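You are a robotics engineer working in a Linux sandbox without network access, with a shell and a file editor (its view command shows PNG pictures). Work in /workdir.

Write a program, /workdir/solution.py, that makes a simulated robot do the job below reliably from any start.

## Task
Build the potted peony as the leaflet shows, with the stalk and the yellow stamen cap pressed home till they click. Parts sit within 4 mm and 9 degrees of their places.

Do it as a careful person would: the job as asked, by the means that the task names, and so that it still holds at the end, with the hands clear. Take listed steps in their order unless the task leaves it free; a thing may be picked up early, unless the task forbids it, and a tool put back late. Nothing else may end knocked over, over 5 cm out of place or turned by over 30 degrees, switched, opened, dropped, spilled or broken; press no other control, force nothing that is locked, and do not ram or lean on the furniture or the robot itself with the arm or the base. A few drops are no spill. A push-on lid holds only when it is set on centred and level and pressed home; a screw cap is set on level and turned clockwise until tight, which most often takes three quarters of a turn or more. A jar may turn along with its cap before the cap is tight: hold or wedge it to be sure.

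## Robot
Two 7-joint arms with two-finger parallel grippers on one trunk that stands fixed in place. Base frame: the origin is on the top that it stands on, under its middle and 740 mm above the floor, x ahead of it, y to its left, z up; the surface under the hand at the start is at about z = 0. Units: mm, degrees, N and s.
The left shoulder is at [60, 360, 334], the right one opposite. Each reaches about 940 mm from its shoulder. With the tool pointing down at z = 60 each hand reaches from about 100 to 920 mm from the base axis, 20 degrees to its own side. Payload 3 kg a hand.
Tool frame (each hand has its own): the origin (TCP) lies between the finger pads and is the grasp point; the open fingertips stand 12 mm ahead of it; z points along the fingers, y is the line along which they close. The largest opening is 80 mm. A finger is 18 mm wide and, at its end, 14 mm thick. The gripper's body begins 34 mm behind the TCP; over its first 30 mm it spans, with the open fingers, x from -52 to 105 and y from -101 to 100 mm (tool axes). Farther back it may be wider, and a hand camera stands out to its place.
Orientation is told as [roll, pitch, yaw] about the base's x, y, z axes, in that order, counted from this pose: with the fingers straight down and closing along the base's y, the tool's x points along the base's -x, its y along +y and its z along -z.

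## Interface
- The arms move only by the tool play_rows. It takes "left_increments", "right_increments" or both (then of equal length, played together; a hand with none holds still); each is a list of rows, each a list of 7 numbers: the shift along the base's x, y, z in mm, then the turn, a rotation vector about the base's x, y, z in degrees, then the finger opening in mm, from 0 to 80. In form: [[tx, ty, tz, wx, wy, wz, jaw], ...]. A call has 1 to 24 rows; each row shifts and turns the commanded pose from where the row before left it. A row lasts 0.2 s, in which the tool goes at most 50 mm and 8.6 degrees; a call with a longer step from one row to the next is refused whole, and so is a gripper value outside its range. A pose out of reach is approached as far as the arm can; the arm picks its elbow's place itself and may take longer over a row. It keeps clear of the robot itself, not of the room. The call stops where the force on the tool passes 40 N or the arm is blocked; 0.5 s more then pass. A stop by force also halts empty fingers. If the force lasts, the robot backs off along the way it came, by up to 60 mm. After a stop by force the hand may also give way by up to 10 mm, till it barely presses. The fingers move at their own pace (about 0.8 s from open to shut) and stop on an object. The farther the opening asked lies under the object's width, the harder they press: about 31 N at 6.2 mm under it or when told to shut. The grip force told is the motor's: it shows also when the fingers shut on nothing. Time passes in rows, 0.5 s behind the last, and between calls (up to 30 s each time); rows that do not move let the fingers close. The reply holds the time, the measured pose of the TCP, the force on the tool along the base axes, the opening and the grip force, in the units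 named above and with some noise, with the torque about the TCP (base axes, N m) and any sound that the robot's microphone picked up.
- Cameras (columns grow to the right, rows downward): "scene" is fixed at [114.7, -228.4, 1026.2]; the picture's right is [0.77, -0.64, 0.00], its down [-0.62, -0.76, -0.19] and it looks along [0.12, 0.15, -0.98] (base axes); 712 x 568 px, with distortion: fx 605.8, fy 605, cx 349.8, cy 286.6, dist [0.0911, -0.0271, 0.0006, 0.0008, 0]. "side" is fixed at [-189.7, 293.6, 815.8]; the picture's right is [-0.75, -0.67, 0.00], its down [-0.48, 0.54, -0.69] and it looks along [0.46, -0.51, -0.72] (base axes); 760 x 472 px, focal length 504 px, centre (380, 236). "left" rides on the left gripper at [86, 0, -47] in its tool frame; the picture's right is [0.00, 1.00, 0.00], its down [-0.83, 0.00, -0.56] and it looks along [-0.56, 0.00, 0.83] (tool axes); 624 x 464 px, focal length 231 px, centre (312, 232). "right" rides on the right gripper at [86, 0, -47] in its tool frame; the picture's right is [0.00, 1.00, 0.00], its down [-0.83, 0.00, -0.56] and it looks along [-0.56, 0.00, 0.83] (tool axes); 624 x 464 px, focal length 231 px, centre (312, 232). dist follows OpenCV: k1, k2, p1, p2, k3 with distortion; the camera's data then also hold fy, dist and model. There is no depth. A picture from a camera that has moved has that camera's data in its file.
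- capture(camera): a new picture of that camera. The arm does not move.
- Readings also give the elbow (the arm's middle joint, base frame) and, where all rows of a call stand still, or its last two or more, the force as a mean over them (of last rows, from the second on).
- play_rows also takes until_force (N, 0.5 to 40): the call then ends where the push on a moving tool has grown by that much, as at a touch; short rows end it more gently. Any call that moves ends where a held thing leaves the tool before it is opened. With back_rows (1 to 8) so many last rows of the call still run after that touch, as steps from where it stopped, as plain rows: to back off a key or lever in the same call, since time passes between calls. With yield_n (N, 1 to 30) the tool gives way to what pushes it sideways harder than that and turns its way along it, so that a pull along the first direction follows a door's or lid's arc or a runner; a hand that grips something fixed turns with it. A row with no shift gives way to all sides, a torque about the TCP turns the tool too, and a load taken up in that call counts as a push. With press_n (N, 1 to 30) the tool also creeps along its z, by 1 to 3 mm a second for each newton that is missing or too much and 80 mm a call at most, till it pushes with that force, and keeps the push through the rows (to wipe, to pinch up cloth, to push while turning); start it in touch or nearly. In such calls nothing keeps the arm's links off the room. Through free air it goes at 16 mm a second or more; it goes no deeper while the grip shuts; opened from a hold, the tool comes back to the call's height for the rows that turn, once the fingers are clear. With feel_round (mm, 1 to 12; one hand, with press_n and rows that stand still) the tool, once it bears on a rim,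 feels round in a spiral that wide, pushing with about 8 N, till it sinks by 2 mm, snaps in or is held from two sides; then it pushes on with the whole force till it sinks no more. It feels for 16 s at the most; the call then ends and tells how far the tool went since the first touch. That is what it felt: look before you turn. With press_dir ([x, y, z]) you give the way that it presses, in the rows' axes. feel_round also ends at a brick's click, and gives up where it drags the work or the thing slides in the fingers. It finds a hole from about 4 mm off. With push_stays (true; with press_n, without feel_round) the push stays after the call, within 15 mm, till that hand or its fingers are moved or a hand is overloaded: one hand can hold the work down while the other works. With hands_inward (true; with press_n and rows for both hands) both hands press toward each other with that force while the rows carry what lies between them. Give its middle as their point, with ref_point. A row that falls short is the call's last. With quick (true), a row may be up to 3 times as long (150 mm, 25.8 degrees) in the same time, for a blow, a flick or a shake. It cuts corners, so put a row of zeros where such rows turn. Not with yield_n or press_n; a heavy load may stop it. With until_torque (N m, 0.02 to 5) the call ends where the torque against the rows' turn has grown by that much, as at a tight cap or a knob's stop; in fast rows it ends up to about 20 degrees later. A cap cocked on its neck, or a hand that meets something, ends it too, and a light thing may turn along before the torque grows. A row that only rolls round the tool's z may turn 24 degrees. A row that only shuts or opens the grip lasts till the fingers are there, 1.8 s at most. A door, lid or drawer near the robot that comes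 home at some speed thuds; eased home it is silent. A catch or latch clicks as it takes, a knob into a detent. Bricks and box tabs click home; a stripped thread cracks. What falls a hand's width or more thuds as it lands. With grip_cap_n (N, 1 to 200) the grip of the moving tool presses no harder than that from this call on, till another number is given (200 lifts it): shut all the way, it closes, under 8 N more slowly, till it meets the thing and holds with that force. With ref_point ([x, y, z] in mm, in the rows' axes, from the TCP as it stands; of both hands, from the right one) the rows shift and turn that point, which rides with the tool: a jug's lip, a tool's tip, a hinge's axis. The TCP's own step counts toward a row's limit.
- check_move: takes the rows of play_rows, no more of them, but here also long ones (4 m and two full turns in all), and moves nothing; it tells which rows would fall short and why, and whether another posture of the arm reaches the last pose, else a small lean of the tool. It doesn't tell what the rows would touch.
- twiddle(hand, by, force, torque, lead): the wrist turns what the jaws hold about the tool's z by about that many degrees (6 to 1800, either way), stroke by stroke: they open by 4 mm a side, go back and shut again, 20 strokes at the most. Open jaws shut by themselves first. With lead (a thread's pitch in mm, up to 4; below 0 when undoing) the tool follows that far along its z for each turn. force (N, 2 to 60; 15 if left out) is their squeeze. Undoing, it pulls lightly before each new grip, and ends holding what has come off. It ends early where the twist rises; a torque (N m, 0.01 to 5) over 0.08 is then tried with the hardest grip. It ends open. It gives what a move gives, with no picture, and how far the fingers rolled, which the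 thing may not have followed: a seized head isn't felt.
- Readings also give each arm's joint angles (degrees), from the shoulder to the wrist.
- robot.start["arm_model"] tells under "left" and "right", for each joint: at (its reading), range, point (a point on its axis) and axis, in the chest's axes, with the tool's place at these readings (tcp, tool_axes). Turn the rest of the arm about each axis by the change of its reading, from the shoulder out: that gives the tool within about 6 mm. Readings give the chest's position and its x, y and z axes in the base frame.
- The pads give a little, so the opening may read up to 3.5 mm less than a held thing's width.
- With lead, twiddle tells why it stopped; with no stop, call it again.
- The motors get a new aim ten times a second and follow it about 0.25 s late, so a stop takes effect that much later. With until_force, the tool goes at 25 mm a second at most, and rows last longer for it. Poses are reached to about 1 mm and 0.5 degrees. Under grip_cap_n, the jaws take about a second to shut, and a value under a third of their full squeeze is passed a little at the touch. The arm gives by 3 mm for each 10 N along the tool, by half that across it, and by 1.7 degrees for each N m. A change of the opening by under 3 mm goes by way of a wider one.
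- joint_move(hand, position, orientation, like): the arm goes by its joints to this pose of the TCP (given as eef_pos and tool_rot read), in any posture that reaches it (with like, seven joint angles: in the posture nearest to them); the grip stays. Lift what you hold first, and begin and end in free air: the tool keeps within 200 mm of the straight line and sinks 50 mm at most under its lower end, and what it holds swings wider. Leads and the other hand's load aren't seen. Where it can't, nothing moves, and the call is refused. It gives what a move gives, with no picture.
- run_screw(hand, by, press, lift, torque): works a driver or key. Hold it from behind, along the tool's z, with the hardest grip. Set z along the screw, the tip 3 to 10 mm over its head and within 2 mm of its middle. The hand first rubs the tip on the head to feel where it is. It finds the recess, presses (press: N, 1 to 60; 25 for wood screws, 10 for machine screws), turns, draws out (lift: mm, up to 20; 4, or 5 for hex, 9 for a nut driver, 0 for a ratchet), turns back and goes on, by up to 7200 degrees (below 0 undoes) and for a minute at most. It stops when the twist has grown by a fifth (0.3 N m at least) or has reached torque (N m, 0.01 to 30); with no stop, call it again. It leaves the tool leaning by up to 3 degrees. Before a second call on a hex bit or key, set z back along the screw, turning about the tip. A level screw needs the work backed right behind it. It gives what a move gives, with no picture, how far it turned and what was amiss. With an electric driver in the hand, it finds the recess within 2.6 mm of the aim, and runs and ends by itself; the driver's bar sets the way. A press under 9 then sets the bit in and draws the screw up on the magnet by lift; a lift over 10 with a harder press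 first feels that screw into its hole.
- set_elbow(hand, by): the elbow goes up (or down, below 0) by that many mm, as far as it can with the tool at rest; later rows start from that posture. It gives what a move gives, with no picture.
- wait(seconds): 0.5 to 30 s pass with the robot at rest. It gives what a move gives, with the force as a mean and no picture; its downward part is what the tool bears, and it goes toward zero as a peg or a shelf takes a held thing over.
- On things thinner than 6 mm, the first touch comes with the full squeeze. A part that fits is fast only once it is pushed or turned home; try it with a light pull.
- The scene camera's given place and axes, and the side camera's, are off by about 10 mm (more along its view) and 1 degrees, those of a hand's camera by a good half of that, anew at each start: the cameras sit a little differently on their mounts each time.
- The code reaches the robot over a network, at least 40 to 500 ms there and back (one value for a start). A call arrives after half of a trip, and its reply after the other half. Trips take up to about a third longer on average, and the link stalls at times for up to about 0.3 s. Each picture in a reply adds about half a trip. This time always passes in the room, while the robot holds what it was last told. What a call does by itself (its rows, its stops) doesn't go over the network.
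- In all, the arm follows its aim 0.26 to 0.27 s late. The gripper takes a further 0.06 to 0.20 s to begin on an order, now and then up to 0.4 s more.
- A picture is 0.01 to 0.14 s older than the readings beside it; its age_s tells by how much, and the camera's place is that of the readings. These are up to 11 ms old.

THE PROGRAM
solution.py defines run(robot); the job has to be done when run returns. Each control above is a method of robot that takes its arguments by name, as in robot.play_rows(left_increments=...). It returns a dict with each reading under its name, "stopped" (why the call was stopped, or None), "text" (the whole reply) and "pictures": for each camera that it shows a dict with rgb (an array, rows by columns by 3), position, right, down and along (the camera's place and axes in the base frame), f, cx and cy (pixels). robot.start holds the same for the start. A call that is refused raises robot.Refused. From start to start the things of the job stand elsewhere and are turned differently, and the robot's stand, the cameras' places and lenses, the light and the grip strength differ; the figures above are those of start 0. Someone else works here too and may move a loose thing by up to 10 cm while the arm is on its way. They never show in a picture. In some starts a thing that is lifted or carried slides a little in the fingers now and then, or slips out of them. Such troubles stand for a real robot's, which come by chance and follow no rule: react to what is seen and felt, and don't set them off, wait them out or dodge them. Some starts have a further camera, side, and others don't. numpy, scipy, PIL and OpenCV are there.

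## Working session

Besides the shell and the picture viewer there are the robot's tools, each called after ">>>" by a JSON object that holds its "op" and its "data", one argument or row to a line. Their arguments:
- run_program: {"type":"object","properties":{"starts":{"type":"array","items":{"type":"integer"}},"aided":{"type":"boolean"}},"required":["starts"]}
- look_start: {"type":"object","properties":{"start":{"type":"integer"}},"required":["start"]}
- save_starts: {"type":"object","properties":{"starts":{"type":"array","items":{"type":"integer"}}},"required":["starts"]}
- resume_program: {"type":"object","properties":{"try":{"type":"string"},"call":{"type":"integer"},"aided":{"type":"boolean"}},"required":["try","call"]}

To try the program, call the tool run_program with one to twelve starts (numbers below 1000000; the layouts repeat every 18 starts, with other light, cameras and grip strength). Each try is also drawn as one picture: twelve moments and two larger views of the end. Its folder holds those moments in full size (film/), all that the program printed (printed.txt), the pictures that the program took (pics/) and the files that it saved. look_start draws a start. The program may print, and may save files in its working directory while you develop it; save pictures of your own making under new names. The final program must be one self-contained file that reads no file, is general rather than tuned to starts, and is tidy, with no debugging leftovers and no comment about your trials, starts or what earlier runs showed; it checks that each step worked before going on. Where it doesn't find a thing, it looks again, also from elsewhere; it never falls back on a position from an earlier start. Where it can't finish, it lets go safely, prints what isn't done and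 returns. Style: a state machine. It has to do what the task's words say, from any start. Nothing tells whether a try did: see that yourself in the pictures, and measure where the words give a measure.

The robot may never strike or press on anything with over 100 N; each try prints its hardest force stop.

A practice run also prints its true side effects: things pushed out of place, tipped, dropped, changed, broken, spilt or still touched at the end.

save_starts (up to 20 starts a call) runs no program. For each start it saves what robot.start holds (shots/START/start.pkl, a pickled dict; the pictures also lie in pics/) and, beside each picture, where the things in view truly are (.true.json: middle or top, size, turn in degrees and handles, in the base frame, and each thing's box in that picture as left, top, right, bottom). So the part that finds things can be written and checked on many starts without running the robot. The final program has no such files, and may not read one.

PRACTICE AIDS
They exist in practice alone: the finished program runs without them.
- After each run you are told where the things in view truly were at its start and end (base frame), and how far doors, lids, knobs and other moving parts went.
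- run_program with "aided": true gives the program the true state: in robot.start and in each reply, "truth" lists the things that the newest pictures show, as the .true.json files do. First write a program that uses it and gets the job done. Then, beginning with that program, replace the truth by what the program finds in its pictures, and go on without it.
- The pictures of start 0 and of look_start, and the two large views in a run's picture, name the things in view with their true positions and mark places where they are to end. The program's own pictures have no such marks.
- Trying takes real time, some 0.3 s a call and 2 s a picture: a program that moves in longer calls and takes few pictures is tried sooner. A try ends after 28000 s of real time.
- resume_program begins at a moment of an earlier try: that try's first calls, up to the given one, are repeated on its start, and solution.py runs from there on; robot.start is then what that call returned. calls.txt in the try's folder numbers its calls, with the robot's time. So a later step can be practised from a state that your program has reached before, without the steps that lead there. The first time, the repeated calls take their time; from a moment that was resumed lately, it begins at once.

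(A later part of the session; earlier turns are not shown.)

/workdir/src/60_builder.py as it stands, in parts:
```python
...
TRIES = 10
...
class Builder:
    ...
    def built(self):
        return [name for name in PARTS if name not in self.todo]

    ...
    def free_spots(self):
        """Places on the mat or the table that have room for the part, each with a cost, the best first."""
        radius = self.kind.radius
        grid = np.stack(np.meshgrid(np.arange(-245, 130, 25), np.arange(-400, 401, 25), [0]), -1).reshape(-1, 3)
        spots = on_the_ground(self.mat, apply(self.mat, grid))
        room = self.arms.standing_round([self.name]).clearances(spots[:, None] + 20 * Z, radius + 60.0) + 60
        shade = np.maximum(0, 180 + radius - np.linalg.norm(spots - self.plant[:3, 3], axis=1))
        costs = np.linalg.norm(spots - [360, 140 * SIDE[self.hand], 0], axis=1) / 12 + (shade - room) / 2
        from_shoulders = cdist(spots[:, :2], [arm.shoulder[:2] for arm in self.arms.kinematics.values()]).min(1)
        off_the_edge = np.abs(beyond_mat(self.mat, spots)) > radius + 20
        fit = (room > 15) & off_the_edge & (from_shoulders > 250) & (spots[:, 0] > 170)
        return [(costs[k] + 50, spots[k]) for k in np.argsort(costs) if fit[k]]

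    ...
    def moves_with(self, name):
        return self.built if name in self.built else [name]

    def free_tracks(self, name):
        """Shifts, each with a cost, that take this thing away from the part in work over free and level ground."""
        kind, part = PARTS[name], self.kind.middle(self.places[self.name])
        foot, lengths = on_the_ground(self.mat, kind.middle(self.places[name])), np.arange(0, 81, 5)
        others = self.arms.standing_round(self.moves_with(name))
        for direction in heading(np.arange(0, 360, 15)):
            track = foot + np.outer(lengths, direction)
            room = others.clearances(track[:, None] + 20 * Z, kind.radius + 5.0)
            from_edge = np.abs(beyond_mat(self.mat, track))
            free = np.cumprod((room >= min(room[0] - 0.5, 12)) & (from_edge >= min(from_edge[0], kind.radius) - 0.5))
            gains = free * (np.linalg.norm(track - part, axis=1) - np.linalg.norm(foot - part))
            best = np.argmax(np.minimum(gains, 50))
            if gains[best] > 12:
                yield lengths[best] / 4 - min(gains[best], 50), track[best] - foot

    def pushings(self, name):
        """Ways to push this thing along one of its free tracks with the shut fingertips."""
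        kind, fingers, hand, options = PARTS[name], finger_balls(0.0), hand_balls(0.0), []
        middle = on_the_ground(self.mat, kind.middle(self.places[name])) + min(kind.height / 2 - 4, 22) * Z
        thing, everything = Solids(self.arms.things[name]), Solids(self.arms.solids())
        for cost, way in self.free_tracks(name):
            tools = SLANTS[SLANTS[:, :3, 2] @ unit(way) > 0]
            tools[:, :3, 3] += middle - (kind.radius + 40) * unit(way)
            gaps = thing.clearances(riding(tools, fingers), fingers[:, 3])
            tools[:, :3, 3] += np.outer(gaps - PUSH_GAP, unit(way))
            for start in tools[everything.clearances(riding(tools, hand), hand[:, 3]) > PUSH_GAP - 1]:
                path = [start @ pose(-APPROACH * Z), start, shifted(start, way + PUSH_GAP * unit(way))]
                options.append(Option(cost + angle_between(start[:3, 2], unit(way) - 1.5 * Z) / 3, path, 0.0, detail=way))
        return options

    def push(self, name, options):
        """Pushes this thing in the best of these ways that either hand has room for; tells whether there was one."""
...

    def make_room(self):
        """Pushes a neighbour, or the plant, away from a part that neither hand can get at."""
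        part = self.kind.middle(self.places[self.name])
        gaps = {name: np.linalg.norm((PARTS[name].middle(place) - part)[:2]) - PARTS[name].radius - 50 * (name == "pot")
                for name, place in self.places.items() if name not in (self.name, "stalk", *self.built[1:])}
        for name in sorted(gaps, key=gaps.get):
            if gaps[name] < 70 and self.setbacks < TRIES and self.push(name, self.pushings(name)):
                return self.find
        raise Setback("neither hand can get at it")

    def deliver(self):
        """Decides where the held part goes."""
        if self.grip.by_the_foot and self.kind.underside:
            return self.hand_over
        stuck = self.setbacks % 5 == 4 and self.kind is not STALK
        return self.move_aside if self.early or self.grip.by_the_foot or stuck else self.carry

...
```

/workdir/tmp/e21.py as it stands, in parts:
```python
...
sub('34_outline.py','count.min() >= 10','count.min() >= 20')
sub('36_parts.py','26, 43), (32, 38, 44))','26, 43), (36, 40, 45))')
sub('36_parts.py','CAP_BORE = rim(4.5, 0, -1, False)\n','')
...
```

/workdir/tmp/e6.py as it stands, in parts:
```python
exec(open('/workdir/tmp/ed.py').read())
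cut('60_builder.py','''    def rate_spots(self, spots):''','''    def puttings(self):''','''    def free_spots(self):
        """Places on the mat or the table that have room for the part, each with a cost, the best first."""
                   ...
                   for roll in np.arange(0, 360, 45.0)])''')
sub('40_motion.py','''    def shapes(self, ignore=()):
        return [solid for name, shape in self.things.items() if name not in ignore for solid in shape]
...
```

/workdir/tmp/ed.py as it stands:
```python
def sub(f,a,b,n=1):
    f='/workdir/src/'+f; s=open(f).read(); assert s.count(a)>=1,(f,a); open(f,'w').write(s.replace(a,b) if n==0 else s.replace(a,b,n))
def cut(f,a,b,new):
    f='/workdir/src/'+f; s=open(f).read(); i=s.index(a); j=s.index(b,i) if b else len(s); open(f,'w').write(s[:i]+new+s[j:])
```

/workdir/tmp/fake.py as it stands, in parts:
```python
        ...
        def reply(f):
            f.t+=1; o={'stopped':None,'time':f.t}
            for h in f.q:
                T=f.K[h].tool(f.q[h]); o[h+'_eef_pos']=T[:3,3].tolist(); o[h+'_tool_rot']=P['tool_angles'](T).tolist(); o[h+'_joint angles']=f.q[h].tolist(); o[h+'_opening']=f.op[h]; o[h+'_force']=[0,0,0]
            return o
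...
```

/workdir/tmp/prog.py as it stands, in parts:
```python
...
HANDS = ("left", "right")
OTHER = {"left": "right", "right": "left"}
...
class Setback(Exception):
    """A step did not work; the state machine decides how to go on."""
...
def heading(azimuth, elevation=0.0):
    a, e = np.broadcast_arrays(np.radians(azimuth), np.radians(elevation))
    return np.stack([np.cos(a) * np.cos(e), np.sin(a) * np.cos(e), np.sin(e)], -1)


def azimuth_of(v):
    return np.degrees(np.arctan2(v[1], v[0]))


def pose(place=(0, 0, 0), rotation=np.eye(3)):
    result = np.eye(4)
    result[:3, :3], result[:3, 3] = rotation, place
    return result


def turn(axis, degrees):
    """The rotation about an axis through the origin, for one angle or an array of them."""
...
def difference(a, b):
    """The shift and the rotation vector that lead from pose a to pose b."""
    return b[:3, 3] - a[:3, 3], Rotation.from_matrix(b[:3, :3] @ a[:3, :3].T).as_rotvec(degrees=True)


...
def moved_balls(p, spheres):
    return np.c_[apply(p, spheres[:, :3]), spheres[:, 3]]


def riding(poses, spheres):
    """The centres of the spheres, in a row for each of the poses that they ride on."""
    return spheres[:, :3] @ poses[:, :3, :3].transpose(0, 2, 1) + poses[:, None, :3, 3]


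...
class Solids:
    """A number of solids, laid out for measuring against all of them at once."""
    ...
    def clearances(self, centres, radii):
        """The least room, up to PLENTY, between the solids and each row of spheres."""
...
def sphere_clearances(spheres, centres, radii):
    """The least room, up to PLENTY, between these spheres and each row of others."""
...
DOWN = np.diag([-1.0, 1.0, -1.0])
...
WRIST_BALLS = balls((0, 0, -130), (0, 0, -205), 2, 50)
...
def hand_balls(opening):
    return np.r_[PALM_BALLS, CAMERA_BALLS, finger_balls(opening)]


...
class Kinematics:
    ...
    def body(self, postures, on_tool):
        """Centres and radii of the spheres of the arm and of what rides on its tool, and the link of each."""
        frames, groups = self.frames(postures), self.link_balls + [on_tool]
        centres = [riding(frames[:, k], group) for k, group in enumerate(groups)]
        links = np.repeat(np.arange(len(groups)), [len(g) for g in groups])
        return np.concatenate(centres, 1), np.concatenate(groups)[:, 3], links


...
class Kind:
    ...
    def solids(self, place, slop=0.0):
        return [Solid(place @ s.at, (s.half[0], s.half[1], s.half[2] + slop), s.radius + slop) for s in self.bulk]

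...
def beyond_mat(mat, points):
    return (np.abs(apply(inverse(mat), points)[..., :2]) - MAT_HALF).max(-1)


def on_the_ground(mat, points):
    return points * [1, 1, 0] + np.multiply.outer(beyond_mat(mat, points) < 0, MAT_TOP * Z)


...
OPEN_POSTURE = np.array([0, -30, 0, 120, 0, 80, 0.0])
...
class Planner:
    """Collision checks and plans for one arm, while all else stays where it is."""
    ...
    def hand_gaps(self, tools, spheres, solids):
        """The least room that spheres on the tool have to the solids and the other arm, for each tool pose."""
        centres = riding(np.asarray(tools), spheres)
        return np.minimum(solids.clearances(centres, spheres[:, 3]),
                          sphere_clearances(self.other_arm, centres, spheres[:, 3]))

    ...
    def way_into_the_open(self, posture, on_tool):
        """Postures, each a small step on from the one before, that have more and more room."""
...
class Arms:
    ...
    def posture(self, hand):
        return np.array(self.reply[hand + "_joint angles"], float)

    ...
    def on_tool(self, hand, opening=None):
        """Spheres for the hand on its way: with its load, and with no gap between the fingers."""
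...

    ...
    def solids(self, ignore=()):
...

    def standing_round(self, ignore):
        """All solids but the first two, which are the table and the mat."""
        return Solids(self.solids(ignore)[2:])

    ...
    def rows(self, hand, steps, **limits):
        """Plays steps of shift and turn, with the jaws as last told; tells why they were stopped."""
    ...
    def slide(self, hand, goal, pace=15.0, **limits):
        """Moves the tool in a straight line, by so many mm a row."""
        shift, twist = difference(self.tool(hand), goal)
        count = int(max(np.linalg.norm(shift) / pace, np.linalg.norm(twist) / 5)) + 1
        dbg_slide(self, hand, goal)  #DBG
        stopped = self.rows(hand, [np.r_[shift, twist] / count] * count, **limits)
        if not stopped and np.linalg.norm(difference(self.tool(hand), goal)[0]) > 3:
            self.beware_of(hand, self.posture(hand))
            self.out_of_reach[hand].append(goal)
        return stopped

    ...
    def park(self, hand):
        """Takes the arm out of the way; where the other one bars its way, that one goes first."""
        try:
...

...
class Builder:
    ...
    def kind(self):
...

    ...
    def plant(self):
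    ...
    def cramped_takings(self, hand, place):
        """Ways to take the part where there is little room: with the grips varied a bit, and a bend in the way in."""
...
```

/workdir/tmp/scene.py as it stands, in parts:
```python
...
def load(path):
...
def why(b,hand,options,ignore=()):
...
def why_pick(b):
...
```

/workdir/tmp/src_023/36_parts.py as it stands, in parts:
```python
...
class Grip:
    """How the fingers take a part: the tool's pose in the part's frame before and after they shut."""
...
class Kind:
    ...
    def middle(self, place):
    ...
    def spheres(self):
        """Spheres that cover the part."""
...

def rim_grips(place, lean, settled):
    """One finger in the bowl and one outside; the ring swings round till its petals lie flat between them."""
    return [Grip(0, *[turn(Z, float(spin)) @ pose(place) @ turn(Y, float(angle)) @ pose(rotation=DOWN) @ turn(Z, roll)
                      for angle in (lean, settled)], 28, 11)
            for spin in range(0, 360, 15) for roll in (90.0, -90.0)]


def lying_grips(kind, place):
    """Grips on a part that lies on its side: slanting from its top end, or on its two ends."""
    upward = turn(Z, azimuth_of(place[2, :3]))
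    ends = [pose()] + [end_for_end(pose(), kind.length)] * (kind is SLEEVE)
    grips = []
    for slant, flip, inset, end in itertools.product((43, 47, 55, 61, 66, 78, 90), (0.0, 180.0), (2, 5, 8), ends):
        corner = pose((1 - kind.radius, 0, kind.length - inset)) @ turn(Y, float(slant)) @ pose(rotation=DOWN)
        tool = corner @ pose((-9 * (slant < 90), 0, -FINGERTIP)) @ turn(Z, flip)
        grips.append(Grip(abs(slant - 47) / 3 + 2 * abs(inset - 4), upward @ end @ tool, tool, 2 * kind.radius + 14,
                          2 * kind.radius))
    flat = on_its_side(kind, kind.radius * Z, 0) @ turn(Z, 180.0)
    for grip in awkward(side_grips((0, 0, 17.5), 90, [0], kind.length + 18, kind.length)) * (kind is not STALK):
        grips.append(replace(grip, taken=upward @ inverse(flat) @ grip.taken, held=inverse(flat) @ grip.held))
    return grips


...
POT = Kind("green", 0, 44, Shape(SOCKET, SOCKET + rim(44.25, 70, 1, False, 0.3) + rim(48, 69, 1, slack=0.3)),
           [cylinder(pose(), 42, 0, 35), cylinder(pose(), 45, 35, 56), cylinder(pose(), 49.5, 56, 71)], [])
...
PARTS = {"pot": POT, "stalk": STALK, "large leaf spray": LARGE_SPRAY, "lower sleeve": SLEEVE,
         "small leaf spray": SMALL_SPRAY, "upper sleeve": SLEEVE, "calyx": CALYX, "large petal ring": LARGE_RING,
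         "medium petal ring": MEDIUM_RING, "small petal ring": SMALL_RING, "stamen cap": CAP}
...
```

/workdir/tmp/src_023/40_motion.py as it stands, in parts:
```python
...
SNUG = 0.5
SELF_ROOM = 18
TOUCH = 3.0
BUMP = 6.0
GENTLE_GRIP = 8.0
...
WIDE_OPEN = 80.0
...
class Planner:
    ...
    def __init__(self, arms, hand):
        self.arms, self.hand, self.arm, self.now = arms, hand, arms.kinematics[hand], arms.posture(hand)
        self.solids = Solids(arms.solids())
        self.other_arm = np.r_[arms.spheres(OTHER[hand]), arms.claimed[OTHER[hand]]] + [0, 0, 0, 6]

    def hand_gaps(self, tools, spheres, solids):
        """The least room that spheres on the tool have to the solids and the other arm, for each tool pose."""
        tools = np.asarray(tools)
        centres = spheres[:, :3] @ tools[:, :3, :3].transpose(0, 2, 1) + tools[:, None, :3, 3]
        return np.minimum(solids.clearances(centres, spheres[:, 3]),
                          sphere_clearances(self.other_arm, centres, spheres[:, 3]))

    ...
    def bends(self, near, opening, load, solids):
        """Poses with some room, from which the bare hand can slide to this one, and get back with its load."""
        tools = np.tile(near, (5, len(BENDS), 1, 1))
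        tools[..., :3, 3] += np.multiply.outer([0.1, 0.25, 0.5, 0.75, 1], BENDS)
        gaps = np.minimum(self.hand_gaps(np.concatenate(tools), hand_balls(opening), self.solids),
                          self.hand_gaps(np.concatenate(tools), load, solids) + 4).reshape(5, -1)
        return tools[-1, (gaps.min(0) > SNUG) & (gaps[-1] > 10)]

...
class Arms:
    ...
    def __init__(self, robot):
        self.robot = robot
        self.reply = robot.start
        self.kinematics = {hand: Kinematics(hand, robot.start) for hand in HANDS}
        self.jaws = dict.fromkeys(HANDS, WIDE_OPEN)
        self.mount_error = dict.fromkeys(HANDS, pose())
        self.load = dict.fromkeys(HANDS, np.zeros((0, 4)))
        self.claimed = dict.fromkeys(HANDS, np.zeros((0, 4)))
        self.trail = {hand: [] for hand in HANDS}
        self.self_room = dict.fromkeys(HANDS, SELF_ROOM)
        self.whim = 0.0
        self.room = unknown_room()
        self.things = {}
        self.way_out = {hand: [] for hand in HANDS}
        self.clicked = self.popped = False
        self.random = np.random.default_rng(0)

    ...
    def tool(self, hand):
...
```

```bash
cd /workdir; cp -r src tmp/src_027; cat > tmp/e1.py <<'EOF'
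exec(open('/workdir/tmp/ed.py').read())
sub('40_motion.py','SELF_ROOM = 18\n','SELF_ROOM = 18\nBASE_ROOM = 36\n')
sub('40_motion.py','''        self.other_arm = np.r_[arms.spheres(OTHER[hand]), arms.claimed[OTHER[hand]]] + [0, 0, 0, 6]
''','''        bases = [moved_balls(arm.foot, arm.link_balls[0]) + [0, 0, 0, BASE_ROOM] for arm in arms.kinematics.values()]
        self.other_arm = np.concatenate([np.r_[arms.spheres(OTHER[hand]), arms.claimed[OTHER[hand]]] + [0, 0, 0, 6], *bases])
''')
sub('40_motion.py','''        if not stopped and np.linalg.norm(difference(self.tool(hand), goal)[0]) > 3:
''','''        if "out of reach" in self.reply["text"]:
''')
cut('36_parts.py','def rim_grips','def lying_grips','''def rim_grips(place, lean, settled):
    """One finger in the bowl and one outside; the ring swings round till its petals lie flat between them."""
    grips = []
    for spin, roll, sideways in itertools.product(np.arange(0, 360, 15.0), (90.0, -90.0), (0.0, -20.0, 20.0, -35.0, 35.0)):
        fingers = pose(rotation=DOWN) @ turn(Z, roll) @ turn(Y, sideways)
        tools = [turn(Z, spin) @ pose(place) @ turn(Y, float(angle)) @ fingers for angle in (lean, settled)]
        grips.append(Grip(2 * abs(sideways), *tools, 28, 11))
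    return grips


''')
EOF
python3 tmp/e1.py; python3 build.py lib; cat tmp/mc.py; cat tmp/mc3.py; cat tmp/fake2.py; grep -n "text" tmp/fake.py
```

```text
import sys; sys.path.insert(0,'/workdir/tmp')
from scene import *
import glob,pickle,io,contextlib
P['dbg']=lambda *a:None
files=[f for f in sorted(glob.glob('runs/02[13]_*/s*.pkl')) if (d:=pickle.load(open(f,'rb')))['state']=='pick' and not d['b']['early'] and d['b']['todo'][0]!='stalk']
def trial(seed):
    r=np.random.default_rng(seed); f=files[r.integers(len(files))]
    with contextlib.redirect_stdout(io.StringIO()): b=load(f)
    b.arms.start_afresh(); b.setbacks=0; k=b.kind; p0=b.places[b.name]; b.forget(b.name)
    others=Solids(robot_stand()+b.arms.room[2:]+[s for n,p in b.places.items() for s in PARTS[n].solids(p)]+[cylinder(pose((60,360*s,0)),82,0,150) for s in (1,-1)])
    mode='move' if seed%2 else 'drop'
    for _ in range(500):
        c=k.middle(p0)*[1,1,0]
        if mode=='drop': c=c+r.random()*(b.plant[:3,3]*[1,1,0]-c)
        c=c+heading(r.uniform(0,360))*100*np.sqrt(r.random())
        beyond=(np.abs(apply(inverse(b.mat),c))[:2]-MAT_HALF).max()
        if -9<beyond<k.radius*.8+3 or c[0]<90: continue
        c[2]=MAT_TOP*(beyond<0)
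        place=on_its_side(k,c+k.radius*Z,r.uniform(0,360)) if k.rolls and mode=='drop' and r.random()<.7 else pose(c)@turn(Z,r.uniform(0,360))
        sp=moved_balls(place,k.spheres())
        if others.clearances(sp[:,:3],sp[:,3]-4)>0: break
    else: return None
    b.remember(b.name,place)
    for h in HANDS: b.arms.park(h)
    return b,f,mode,place
def how(b,place):
    for tk in b.takings,b.cramped_takings:
        for h in HANDS:
            o=tk(h,place)
            if o and any(Planner(b.arms,h).route(x.posture) for x in o[:3]): return tk.__name__
if __name__=='__main__':
  for seed in range(int(sys.argv[1]),int(sys.argv[2])):
    t=trial(seed)
    if not t: continue
    b,f,mode,place=t; res=how(b,place); c=b.kind.middle(place)
    near=sorted((round(float(Solids(ss).clearances(c[None],0.))-b.kind.radius),n) for n,ss in b.arms.things.items() if n!=b.name)[:2]
    print(seed,f[5:],mode,b.name,'lying' if lies(place) else 'up',c.round(),'mat',apply(inverse(b.mat),c)[:2].round(),'plant %.0f'%np.linalg.norm((c-b.plant[:3,3])[:2]),near,'=>',res,flush=True)
import sys; sys.path.insert(0,'/workdir/tmp')
from mc import *
P['dbg']=lambda *a: print('     ',*[np.round(x) if isinstance(x,np.ndarray) else x for x in a[:3]]) if 'pushed' in a[0] else None
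seeds=[int(l.split()[0]) for f in ('tmp/mc4a.txt','tmp/mc4b.txt') for l in open(f) if ' None ' in l]
for seed in seeds[int(sys.argv[1])::2]:
    b,f,mode,place=trial(seed); c=b.kind.middle(place); t=time.time(); res=None
    print(seed,b.name,'lying' if lies(place) else 'up','plant %.0f'%np.linalg.norm((c-b.plant[:3,3])[:2]))
    try:
      for k in range(3):
        b.make_room(); t1=time.time()-t
        for h in HANDS: b.arms.park(h)
        res=how(b,place)
        if res: break
    except Setback as e: res=e
    print('   =>',res,'%.0f'%(time.time()-t),flush=True)
"""planning test: kinematic robot, vision replaced by the truth"""
import sys,pickle,time,numpy as np,glob,json
sys.path.insert(0,'/workdir/tmp')
from fake import make
P={}; exec(open('/workdir/tmp/prog.py').read(),P); globals().update({k:v for k,v in P.items() if not k.startswith('__')})
def truth(s):
    tr=[]
    for g in sorted(glob.glob(f'/workdir/shots/{s}/pics/*.true.json')):
        t=json.load(open(g))
        for x in (t if isinstance(t,list) else t['things']):
            if not any(y['name']==x['name'] and y['centre']==x['centre'] for y in tr): tr.append(x)
    return tr
def go(s,verbose):
    f=make(P,s); tr=truth(s); st=(np.array([t for t in tr if t['name']=='leaflet'][0]['centre'])-[260,0,0]); mat=pose((st[0],st[1],0))
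    T={}
    for n,k in PARTS.items():
        c=[t for t in tr if t['name']==TRUE_NAMES.get(n,n)]
        if not c: print('missing',n); t=dict(centre=[st[0],st[1]-200 if 'upper' in n else st[1]+150,0],yaw=0,tilt=0,foot_top_z=[8,0],name=n)
        else: t=c[-1 if 'upper' in n else 0]
        if 'upper' in n and len(c)<2: print('one sleeve')
        p=np.array(t['centre'],float)
        if 'spray' in n: p-=heading(t['yaw'])*(17 if 'large' in n else 12)
        if t['tilt']<5 and t['foot_top_z'][0]>-1: T[n]=pose((*p[:2],t['foot_top_z'][0]))@turn(Z,float(t['yaw']))
        else:
            q=apply(inverse(mat),p)[:2]; e=np.abs(q)-MAT_HALF; ax=e.argmax(); out=np.eye(3)[ax]*np.sign(q[ax])
            R=turn(np.cross(Z,out),float(t['tilt'] or 15))@turn(Z,float(t['yaw'])); h={'pot':33}.get(n,k.length/2 if k.rolls else 7 if n=='calyx' else 10 if 'spray' in n else 14)
            if t['tilt']>80: p[2]=k.radius
            T[n]=pose(p)@R@pose(-h*Z)
    import os
    for n in filter(None,os.environ.get('OVER','').split(',')):
        k=PARTS[n]; T[n]=on_its_side(k,(mat[0,3]-120,mat[1,3]+40,12),100) if k is STALK else pose((*T[n][:2,3],(T[n][2,3]>4)*8+k.height-1),DOWN)
    P['find_mat']=lambda p:mat; P['calibrate']=lambda p:dict.fromkeys(HANDS,np.eye(4)); P['mat_chroma']=lambda p,m:0
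    P['_state']['robot']=spy=Spy(f,save=False); b=Builder(spy); log=[]
    import os,shutil; fo=f'/workdir/tmp/fk{s}'; shutil.rmtree(fo,ignore_errors=True); os.makedirs(fo); P['_state'].update(folder=fo,s=0)
    if not verbose: P['dbg']=lambda *a:log.append(a)
    def stock(pictures,names):
        for n in names: b.remember(n,T[n],7)
    b.take_stock=stock; b.__dict__.update(getattr(go,'patch',{})); moved=set(); pd=b.put_down
    def put_down(o): was=T[b.name][:2,3].round(); pd(o); moved.add(b.name); print('   moved','early' if b.early else '',b.name,was,'->',b.places[b.name][:2,3].round(),'lies' if lies(b.places[b.name]) else '')
    b.put_down=put_down
    def locate(kind,pictures,place):
        if (b.setbacks and b.name=='pot') or b.name in moved: T[b.name]=b.places[b.name] if tilt_of(b.places[b.name])>60 else with_axis(b.places[b.name],Z); moved.discard(b.name); T[b.name]=at_rest(b.kind,T[b.name])
        return T[b.name]
    P['locate']=locate; P['way_round']=lambda p,c:c; P['refine']=lambda o,p,g,f:g
    def fit(self,pictures,guesses,reach,firm=15):
        vis=[self.core.seen(p,guesses[21 if len(guesses)==49 else 0][None])[3].mean().round(2).item() for p in pictures]
        if min(vis)<.3: print('   low vis',b.name,sys._getframe(1).f_code.co_name,vis)
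        return guesses[21] if len(guesses)==49 else guesses[0]
    Shape.fit=fit; Shape.still_at=lambda *a:True
    Grip.fits=lambda *a:True; nt=b.arms.note
    def note(r): r['heard']='snap'; return nt(r)
    b.arms.note=note
    op=b.arms.opening; b.arms.opening=lambda h:b.grip.width if b.grip and h==b.hand and b.arms.jaws[h]==0 else op(h)
    rec=b.recover
    def recover():
        if b.setbacks>=6 and not b.early and not b.grip and not b.released:
            print('   SKIP',b.name,T[b.name][:3,3].round(),'from pot',(T[b.name][:2,3]-b.plant[:2,3]).round(),'tilt',tilt_of(T[b.name]).round(),'mat',mat[:2,3]); b.remember(b.name,b.plant@pose(seat_height(b.name)*Z)); return b.next_part
        return rec()
    b.recover=recover
    def pr(*a):
        if a!=getattr(pr,'last',0): print('   ',*a,[x[0] for x in log if x[0] in dir(b)][-1:],'s%d'%P['_state']['s'])
        pr.last=a
    if not verbose: P['print']=pr
    go.b=b; t=time.process_time(); print('== start',s,'pot',T['pot'][:2,3]); b.run(); print('   calls',spy.calls,'cpu %.0f'%(time.process_time()-t),'noroute',sum(a[0]=='no route' for a in log),'depths',[round(a[1]) for a in log if a[0]=='  threaded'],'lean',[round(a[4]) for a in log if a[0]=='  shut'],flush=True)
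for s in sys.argv[2:]: go(int(s),sys.argv[1]=='v')
```

```bash
cd /workdir; grep -n "stopped" tmp/fake.py | head; sed -i 's/"stopped": *None/"stopped":None,"text":""/; s/'"'stopped': *None"'/"stopped":None,"text":""/; s/stopped=None/stopped=None,text=""/' tmp/fake.py; grep -n "text" tmp/fake.py | cut -c1-200; cat > tmp/v3.py <<'EOF'
import sys; sys.path.insert(0,'/workdir/tmp')
from scene import *
b=load('runs/023_start48/s084.pkl')
for h in HANDS: b.arms.park(h)
for tk in b.good_takings,b.takings,b.cramped_takings:
    for h in HANDS:
        t=time.time(); o=tk(h,b.places[b.name]); print(tk.__name__,h,len(o),'%.1fs'%(time.time()-t),[(round(x.cost),x.detail.cost,x.path[-1][:3,2].round(2)) for x in o[:3]])
EOF
OMP_NUM_THREADS=1 python3 tmp/v3.py
```

```text
14:            f.t+=1; o={'stopped':None,'time':f.t}
14:            f.t+=1; o={"stopped":None,"text":"",'time':f.t}
state pick ['medium petal ring'] right setbacks 0
good_takings left 0 0.2s []
good_takings right 0 0.2s []
takings left 0 0.1s []
takings right 0 0.2s []
cramped_takings left 0 3.4s []
cramped_takings right 0 3.1s []
```

```bash
cd /workdir; cat > tmp/v4.py <<'EOF'
import sys; sys.path.insert(0,'/workdir/tmp')
from scene import *
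b=load('runs/023_start48/s084.pkl')
for h in HANDS: b.arms.park(h)
place=b.places[b.name]; print(place[:3,3], b.mat[:3,3], b.plant[:3,3])
why_pick(b)
S=Solids(b.arms.solids([b.name]))
for h in HANDS:
  pl=Planner(b.arms,h); rows=[]
  for g in b.kind.grips:
    T=place@g.taken; hb=np.r_[hand_balls(28),WRIST_BALLS]; c=riding(T[None],hb)
    rows.append((min(S.clearances(c,hb[:,3])[0],sphere_clearances(pl.other_arm,c,hb[:,3])[0]),S.clearances(c,hb[:,3])[0],sphere_clearances(pl.other_arm,c,hb[:,3])[0],azimuth_of(T[:3,3]-place[:3,3]),g.cost/2,T[:3,2],T[:3,0]))
  for r in sorted(rows,key=lambda r:-r[0])[:8]: print(h,np.round(r[:5],1),r[5],r[6])
EOF
OMP_NUM_THREADS=1 python3 tmp/v4.py
```

```text
state pick ['medium petal ring'] right setbacks 0
[ 185.86 -339.37    0.  ] [ 365. -100.    0.] [265.01 -97.06   7.81]
   left 240 {'slide:otherarm': (210, -2.1), 'slide:small petal ring': (19, -2.5), 'slide:room1': (11, -1.1)}
   right 240 {'slide:otherarm': (210, -2.1), 'slide:small petal ring': (19, -2.5), 'slide:room1': (11, -1.1)}
left [-1.1 -1.1  2.3 59.6 35. ] [-0.68 -0.02 -0.74] [-0.58  0.63  0.52]
left [ -1.9  -1.9   1.4 -45.4  20. ] [-0.53  0.05 -0.84] [ 0.56  0.77 -0.31]
left [ -1.9  -1.9   1.4 -45.4  20. ] [-0.53  0.05 -0.84] [-0.56 -0.77  0.31]
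left [ -2.1   2.   -2.1 -60.4  20. ] [-0.5   0.19 -0.84] [ 0.74  0.6  -0.31]
left [-2.2 -2.2  2.1 44.6 35. ] [-0.66  0.16 -0.74] [-0.4   0.76  0.52]
left [-2.2 -2.2  2.1 44.6 35. ] [-0.66  0.16 -0.74] [ 0.4  -0.76 -0.52]
left [ -2.2  -2.2   4.4 -30.4  35. ] [-0.6  -0.31 -0.74] [-0.2  -0.83  0.52]
left [ -2.2  -2.2   1.5 -45.4  35. ] [-0.66 -0.15 -0.74] [-0.41 -0.75  0.52]
right [-1.1 -1.1  2.3 59.6 35. ] [-0.68 -0.02 -0.74] [-0.58  0.63  0.52]
right [ -1.9  -1.9   1.4 -45.4  20. ] [-0.53  0.05 -0.84] [ 0.56  0.77 -0.31]
right [ -1.9  -1.9   1.4 -45.4  20. ] [-0.53  0.05 -0.84] [-0.56 -0.77  0.31]
right [ -2.1   2.   -2.1 -60.4  20. ] [-0.5   0.19 -0.84] [ 0.74  0.6  -0.31]
right [-2.2 -2.2  2.1 44.6 35. ] [-0.66  0.16 -0.74] [-0.4   0.76  0.52]
right [-2.2 -2.2  2.1 44.6 35. ] [-0.66  0.16 -0.74] [ 0.4  -0.76 -0.52]
right [ -2.2  -2.2   4.4 -30.4  35. ] [-0.6  -0.31 -0.74] [-0.2  -0.83  0.52]
right [ -2.2  -2.2   1.5 -45.4  35. ] [-0.66 -0.15 -0.74] [-0.41 -0.75  0.52]
```

```bash
cd /workdir; cat > tmp/v5.py <<'EOF'
import sys; sys.path.insert(0,'/workdir/tmp')
from scene import *
b=load('runs/023_start48/s084.pkl')
for h in HANDS: b.arms.park(h)
place=b.places[b.name]
S=Solids(b.arms.solids([b.name])); pl=Planner(b.arms,'left'); hb=np.r_[hand_balls(28),WRIST_BALLS]
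for lean in (26,21,16,10):
  row=[]
  for side in (0,20,28,35,45):
    T=np.array([place@turn(Z,sp)@pose((36,0,30.5))@turn(Y,float(lean))@pose(rotation=DOWN)@turn(Z,roll)@turn(Y,float(sg*side)) for sp in np.arange(0,360,7.5) for roll in (90.,-90.) for sg in (1,-1)])
    g=pl.hand_gaps(T,hb,S); row.append('%5.1f (%2d)'%(g.max(),(g>2).sum()))
  print(lean,row)
EOF
OMP_NUM_THREADS=1 python3 tmp/v5.py
```

```text
state pick ['medium petal ring'] right setbacks 0
26 ['-10.2 ( 0)', ' -1.9 ( 0)', '  1.8 ( 0)', ' -1.1 ( 0)', ' -0.1 ( 0)']
21 ['-12.1 ( 0)', ' -0.6 ( 0)', '  1.2 ( 0)', '  1.5 ( 0)', '  1.1 ( 0)']
16 ['-13.2 ( 0)', ' -0.7 ( 0)', '  0.8 ( 0)', '  1.2 ( 0)', '  1.4 ( 0)']
10 ['-14.5 ( 0)', ' -1.0 ( 0)', ' -0.2 ( 0)', '  1.6 ( 0)', '  2.6 ( 1)']
```

```bash
cd /workdir; cat > tmp/e2.py <<'EOF'
exec(open('/workdir/tmp/ed.py').read())
sub('40_motion.py','BASE_ROOM = 36','BASE_ROOM = 33')
sub('40_motion.py','''        bases = [moved_balls(arm.foot, arm.link_balls[0]) + [0, 0, 0, BASE_ROOM] for arm in arms.kinematics.values()]
        self.other_arm = np.concatenate([np.r_[arms.spheres(OTHER[hand]), arms.claimed[OTHER[hand]]] + [0, 0, 0, 6], *bases])
''','''        self.robot = np.r_[np.r_[arms.spheres(OTHER[hand]), arms.claimed[OTHER[hand]]] + [0, 0, 0, 6], arms.bases]
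''')
sub('40_motion.py','self.other_arm','self.robot',0)
sub('40_motion.py','''have to the solids and the other arm, for each tool pose''','''have to the solids, the bases and the other arm, for each tool pose''')
sub('40_motion.py','''        self.jaws = dict.fromkeys(HANDS, WIDE_OPEN)
''','''        self.bases = np.concatenate([moved_balls(arm.foot, arm.link_balls[0]) + [0, 0, 0, BASE_ROOM]
                                     for arm in self.kinematics.values()])
        self.jaws = dict.fromkeys(HANDS, WIDE_OPEN)
''')
sub('36_parts.py','(0.0, -20.0, 20.0, -35.0, 35.0)','(0.0, -28.0, 28.0)')
sub('36_parts.py','for angle in (lean, settled)]','for angle in (lean - abs(sideways) / 7, settled)]')
sub('36_parts.py','turn(Y, float(angle)) @ fingers','turn(Y, angle) @ fingers')
cut('60_builder.py','    def free_tracks','    def pushings','''    def elbow_room(self, spots):
        """How far these spots on the ground lie from the arms' bases and from all that stands round the part in work."""
        points, reach = spots[:, None] + 20 * Z, self.kind.radius + 60.0
        return 60 + np.minimum(self.arms.standing_round([self.name]).clearances(points, reach),
                               sphere_clearances(self.arms.bases, points, reach))

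    def free_tracks(self, name):
        """Shifts of this thing over free and level ground, each with a cost, that give the part in work more room."""
        kind, part = PARTS[name], self.kind.middle(self.places[self.name])
        foot, lengths = on_the_ground(self.mat, kind.middle(self.places[name])), np.arange(0, 46 if kind is POT else 91, 5)
        others = self.arms.standing_round(self.moves_with(name))
        for direction in heading(np.arange(0, 360, 15)):
            track = foot + np.outer(lengths, direction)
            room = others.clearances(track[:, None] + 20 * Z, kind.radius + 5.0)
            from_edge = np.abs(beyond_mat(self.mat, track))
            free = np.cumprod((room >= min(room[0] - 0.5, 12)) & (from_edge >= min(from_edge[0], kind.radius, 30) - 0.5))
            apart = self.elbow_room(track) if name == self.name else np.linalg.norm(track - part, axis=1)
            gains = np.minimum(free * (apart - apart[0]), 50)
            if gains.max() > 12:
                yield lengths[gains.argmax()] / 4 - gains.max(), track[gains.argmax()] - foot

''')
sub('60_builder.py','''        room = self.arms.standing_round([self.name]).clearances(spots[:, None] + 20 * Z, radius + 60.0) + 60
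''','''        room = self.elbow_room(spots)
''')
cut('60_builder.py','    def make_room','    def deliver','''    def make_room(self):
        """Pushes a part that neither hand can get at into the open, or else a neighbour or the plant away from it."""
        part = self.kind.middle(self.places[self.name])
        gaps = {name: np.linalg.norm((PARTS[name].middle(place) - part)[:2]) - PARTS[name].radius - 50 * (name == "pot")
                for name, place in self.places.items() if name not in ("stalk", *self.built[1:])}
        for name in sorted(gaps, key=lambda n: (n != self.name, gaps[n])):
            if gaps[name] < 70 and self.setbacks < TRIES and self.push(name, self.pushings(name)):
                return self.find
        raise Setback("neither hand can get at it")

''')
EOF
python3 tmp/e2.py; sed -i 's/pl\.other_arm/pl.robot/g' tmp/scene.py tmp/v4.py; python3 build.py lib; cat >> tmp/v3.py <<'EOF'
print([(round(c),w.round()) for c,w in b.free_tracks(b.name)])
t=time.time(); print(b.make_room(), b.places[b.name][:3,3], time.time()-t)
for h in HANDS: b.arms.park(h)
for tk in b.good_takings,b.takings,b.cramped_takings:
    for h in HANDS:
        t=time.time(); o=tk(h,b.places[b.name]); print(tk.__name__,h,len(o),'%.1fs'%(time.time()-t),[(round(x.cost),x.detail.cost,x.path[-1][:3,2].round(2)) for x in o[:3]])
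EOF
OMP_NUM_THREADS=1 python3 tmp/v3.py
```

```text
state pick ['medium petal ring'] right setbacks 0
good_takings left 2 0.5s [(112, 56.0, array([-0.57, -0.05, -0.82])), (114, 56.0, array([-0.57, -0.05, -0.82]))]
good_takings right 0 0.1s []
takings left 2 0.2s [(112, 56.0, array([-0.57, -0.05, -0.82])), (114, 56.0, array([-0.57, -0.05, -0.82]))]
takings right 0 0.2s []
cramped_takings left 0 2.6s []
cramped_takings right 0 2.9s []
[(8, array([ -0., -90.,   0.]))]Traceback (most recent call last):
  File "/workdir/tmp/v3.py", line 9, in <module>
    t=time.time(); print(b.make_room(), b.places[b.name][:3,3], time.time()-t)
                         ~~~~~~~~~~~^^
  File "<string>", line 2080, in make_room
Setback: neither hand can get at it
```

```bash
cd /workdir; cat > tmp/e3.py <<'EOF'
exec(open('/workdir/tmp/ed.py').read())
cut('40_motion.py','''        gaps = np.minimum(self.hand_gaps(np.concatenate(tools), hand_balls(opening), self.solids),''','''        return tools[-1, (gaps''','''        passed = np.concatenate(tools)
        carried = riding(passed, load), load[:, 3]
        gaps = np.min([self.hand_gaps(passed, hand_balls(opening), self.solids), solids.clearances(*carried) + 4,
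                       sphere_clearances(self.arms.bases, *carried) + BASE_ROOM + 4], 0).reshape(5, -1)
''')
EOF
python3 tmp/e3.py; python3 build.py lib; cat > tmp/v6.py <<'EOF'
import sys; sys.path.insert(0,'/workdir/tmp')
from scene import *
b=load('runs/023_start48/s084.pkl')
for h in HANDS: b.arms.park(h)
for h in HANDS: print(len(b.cramped_takings(h,b.places[b.name])))
for n in b.name,'small petal ring':
    print(n,[(round(c),w.round()) for c,w in b.free_tracks(n)])
    o=b.pushings(n); print(len(o))
    for h in HANDS: why(b,h,o[::max(1,len(o)//100)],[n])
EOF
OMP_NUM_THREADS=1 python3 tmp/v6.py
```

```text
state pick ['medium petal ring'] right setbacks 0
10
10
medium petal ring [(8, array([ -0., -90.,   0.]))]
22
   left 22 {'slide:otherarm': (22, -45.3)}
   right 22 {'slide:otherarm': (22, -45.3)}
small petal ring [(-36, array([ 0., 55.,  0.])), (-36, array([-14.,  53.,   0.])), (-35, array([-30.,  52.,   0.])), (-32, array([-49.,  49.,   0.])), (-28, array([-78.,  45.,   0.])), (-15, array([-87.,  23.,   0.])), (4, array([-90.,   0.,   0.]))]
7
   left 7 {'slide:otherarm': (7, -25.9)}
   right 7 {'slide:otherarm': (7, -25.9)}
```

```bash
cd /workdir; export OMP_NUM_THREADS=1; (timeout 560 python3 tmp/fake2.py q 0 4 12 15 1 > tmp/fa.txt 2>&1 &) ; timeout 560 python3 tmp/fake2.py q 16 14 6 9 2 > tmp/fb.txt 2>&1; sleep 5; cut -c1-190 tmp/fa.txt tmp/fb.txt
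```

```text
== start 0 pot [ 264. -161.]
   moved early lower sleeve [ 365. -173.] -> [395. -75.] 
fake: rows fell short [ 36. -44.  10. 171.   9.  53.  91.]
    small petal ring: no free way for the arm ['find'] s96
   moved  stamen cap [169. 138.] -> [230. 150.] lies
   moved  stamen cap [230. 150.] -> [245. 150.] 
    The peony is built. ['finish'] s130
   calls 657 cpu 164 noroute 10 depths [29, 35, 13, 35, 13, 35, 35, 25, 18, 7] lean [12, 0, 0, 0, 0, 24, 0, 31, 26, 12, 0, 24, 0]
== start 4 pot [314.  43.]
    The peony is built. ['finish'] s113
   calls 593 cpu 81 noroute 0 depths [29, 35, 13, 35, 13, 35, 18, 25, 18, 7] lean [0, 0, 21, 4, 0, 0, 31, 26, 0, 12]
== start 12 pot [265. -97.]
   moved early small petal ring [ 216. -233.] -> [ 446. -166.] 
    The peony is built. ['finish'] s116
   calls 588 cpu 67 noroute 1 depths [29, 35, 13, 35, 13, 35, 35, 25, 18, 7] lean [9, 0, 0, 0, 0, 0, 0, 31, 35, 0, 0]
== start 15 pot [297. -67.]
   moved early stamen cap [211. -41.] -> [479.  -5.] lies
   moved  stamen cap [479.  -5.] -> [295. 175.] 
    The peony is built. ['finish'] s121
   calls 578 cpu 58 noroute 0 depths [29, 35, 13, 35, 13, 35, 35, 25, 18, 7] lean [24, 0, 0, 0, 11, 0, 0, 31, 26, 12, 24, 0]
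== start 16 pot [377.  -3.]
    The peony is built. ['finish'] s113
   calls 583 cpu 85 noroute 1 depths [29, 35, 13, 35, 13, 35, 35, 25, 18, 7] lean [0, 0, 21, 0, 12, 12, 31, 26, 0, 0]
== start 14 pot [294.  33.]
   moved  stamen cap [295. -64.] -> [ 370. -150.] 
    The peony is built. ['finish'] s118
   calls 587 cpu 88 noroute 0 depths [29, 35, 13, 35, 13, 35, 35, 25, 18, 7] lean [0, 0, 0, 0, 0, 0, 31, 26, 0, 28, 0]
== start 6 pot [448.  93.]
   moved early lower sleeve [443. 184.] -> [270. -75.] 
   moved  stamen cap [ 601. -142.] -> [ 345. -125.] 
    The peony is built. ['finish'] s121
   calls 596 cpu 72 noroute 0 depths [29, 35, 13, 35, 13, 35, 35, 25, 18, 7] lean [12, 0, 0, 0, 0, 0, 12, 31, 26, 0, 29, 0]
== start 9 pot [345.   0.]
   moved early upper sleeve [429. -21.] -> [ 295. -200.] 
   moved early calyx [250. -29.] -> [ 370. -225.] 
   moved  stamen cap [ 217. -136.] -> [ 320. -200.] 
    The peony is built. ['finish'] s125
   calls 659 cpu 91 noroute 0 depths [29, 35, 13, 35, 13, 35, 25, 25, 18, 7] lean [12, 12, 0, 0, 12, 0, 0, 0, 31, 26, 0, 24, 0]
== start 2 pot [345.   0.]
   moved early calyx [459.  57.] -> [295. 225.] 
    The peony is built. ['finish'] s117
   calls 588 cpu 72 noroute 0 depths [29, 35, 13, 35, 13, 35, 18, 25, 18, 7] lean [0, 0, 0, 12, 0, 0, 0, 31, 12, 0, 0]
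```

```bash
cd /workdir; export OMP_NUM_THREADS=1; cat tmp/fa.txt | tail -3; timeout 560 python3 tmp/fake2.py v 0 > tmp/f0.txt 2>&1; grep -n -B12 -A3 "fell short" tmp/f0.txt | cut -c1-160; grep -n -B6 -A3 "no route" tmp/f0.txt | cut -c1-160 | head -70
```

```text
   moved  stamen cap [479.  -5.] -> [295. 175.] 
    The peony is built. ['finish'] s121
   calls 578 cpu 58 noroute 0 depths [29, 35, 13, 35, 13, 35, 35, 25, 18, 7] lean [24, 0, 0, 0, 11, 0, 0, 31, 26, 12, 24, 0]
25-[76 c99] look_ahead ['stamen cap'] right s22 cpu 10
26-[76 c99] next_part ['stamen cap'] right s23 cpu 10
27-[76 c99] find ['stalk'] right s24 cpu 10
28-[80 c105] pick ['stalk'] right s25 cpu 10
29-[87 c113]   shut 0.00 7.50 [-0.21 -0.03  0.05] 0.00
30-[88 c114] deliver ['stalk'] right s26 cpu 11
31-[88 c114] carry ['stalk'] right s27 cpu 11
32-[90 c116] aim ['stalk'] right s28 cpu 12
33-[96 c124]   eyes [(60, 126), (120, 126)]
34-[96 c124]   in hand [0. 0. 0.] tilt 0.00 tcp r,h 0.00 200.00 lean 0.00 was 0.00
35-[96 c124]   plant [0. 0. 0.] [ 264. -161.  254.]
36-[96 c124] thread ['stalk'] right s29 cpu 14
37:fake: rows fell short [ 36. -44.  10. 171.   9.  53.  91.]
38-[100 c128]   threaded 29 28.49 [0, 0, 0] 7.50
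39-[100 c128] release ['stalk'] right s30 cpu 14
40-[103 c131] check ['stalk'] right s31 cpu 14
143-[375 c452]   threaded 25 24.99 [0, 0, 0] 11
144-[375 c452] release ['medium petal ring'] right s93 cpu 53
145-[378 c455] check ['medium petal ring'] right s94 cpu 53
146-[386 c465]   seat [0. 0. 0.] 0.00 142.00
147-[386 c465] next_part ['medium petal ring'] right s95 cpu 54
148-[386 c465] find ['small petal ring'] right s96 cpu 54
149:[391 c471] no route
150:[391 c471] no route
151:[391 c471] no route
152:[391 c471] no route
153-[391 c471]   options 10 right
154-small petal ring: no free way for the arm
155-[391 c471] recover ['small petal ring'] right s97 cpu 71
156-[391 c471] find ['small petal ring'] right s98 cpu 71
157:[393 c474] no route
158:[393 c474] no route
159:[393 c474] no route
160:[393 c474] no route
161-[393 c474]   options 10 right
162-small petal ring: no free way for the arm
163-[393 c474] recover ['small petal ring'] right s99 cpu 89
164-[393 c474] find ['small petal ring'] right s100 cpu 89
165-[403 c486] pick ['small petal ring'] right s101 cpu 93
166:[404 c487] no route
167-[404 c487]   options 3 right
168:[410 c493] no route
169-[421 c505]   shut 0.00 53.50 [-0.07  0.19 -0.13] 12.00
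170-[423 c507] deliver ['small petal ring'] left s102 cpu 110
171-[423 c507] carry ['small petal ring'] left s103 cpu 110
```

```bash
cd /workdir; export OMP_NUM_THREADS=1; cat > tmp/v7.py <<'EOF'
import sys; sys.path.insert(0,'/workdir/tmp')
from scene import *
b=load('tmp/fk0/s098.pkl')
h='right'; pl=Planner(b.arms,h); q=b.arms.posture(h); print(q.round(), b.arms.tool(h)[:3,3], b.places[b.name][:3,3], b.plant[:3,3])
on=b.arms.on_tool(h); print('gap',pl.gaps(q,on,pl.solids))
c,r,l=pl.arm.body(q,on)
print('solids',pl.solids.clearances(c[:,l>=2],r[l>=2]),'bases',sphere_clearances(b.arms.bases,c[:,l>=2],r[l>=2]))
for q in pl.way_into_the_open(q,on): print(q.round(),pl.gaps(q,on,pl.solids))
print('open',pl.gaps(OPEN_POSTURE,on,pl.solids))
b=load('tmp/fk0/s097.pkl'); print(b.arms.posture(h).round())
b=load('tmp/fk0/s096.pkl'); print(b.arms.posture(h).round())
EOF
python3 tmp/v7.py
```

```text
state find ['small petal ring'] right setbacks 1
[ 61.  -8.  16. 169. -15.  41.  91.] [ 143.7  -125.05   99.3 ] [  81. -156.    0.] [ 264. -161.    8.]
gap [29.98]
solids [32.05] bases [45.]
[ 61.  -8.  16. 169. -15.  41.  91.] [29.98]
[ 58.  -8.  19. 168. -13.  40.  92.] [30.36]
[ 58. -11.  20. 170. -10.  44.  96.] [31.98]
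[ 58. -12.  19. 169. -11.  36.  91.] [34.42]
[ 59. -11.  16. 169. -18.  32.  90.] [34.5]
[ 57. -10.  20. 170. -11.  35.  82.] [35.81]
open [-25.81]
state recover ['small petal ring'] right setbacks 0
[ 61.  -8.  16. 169. -15.  41.  91.]
state find ['small petal ring'] right setbacks 0
[  1. -36.  -4. 145.  -2.  70.  -1.]
```

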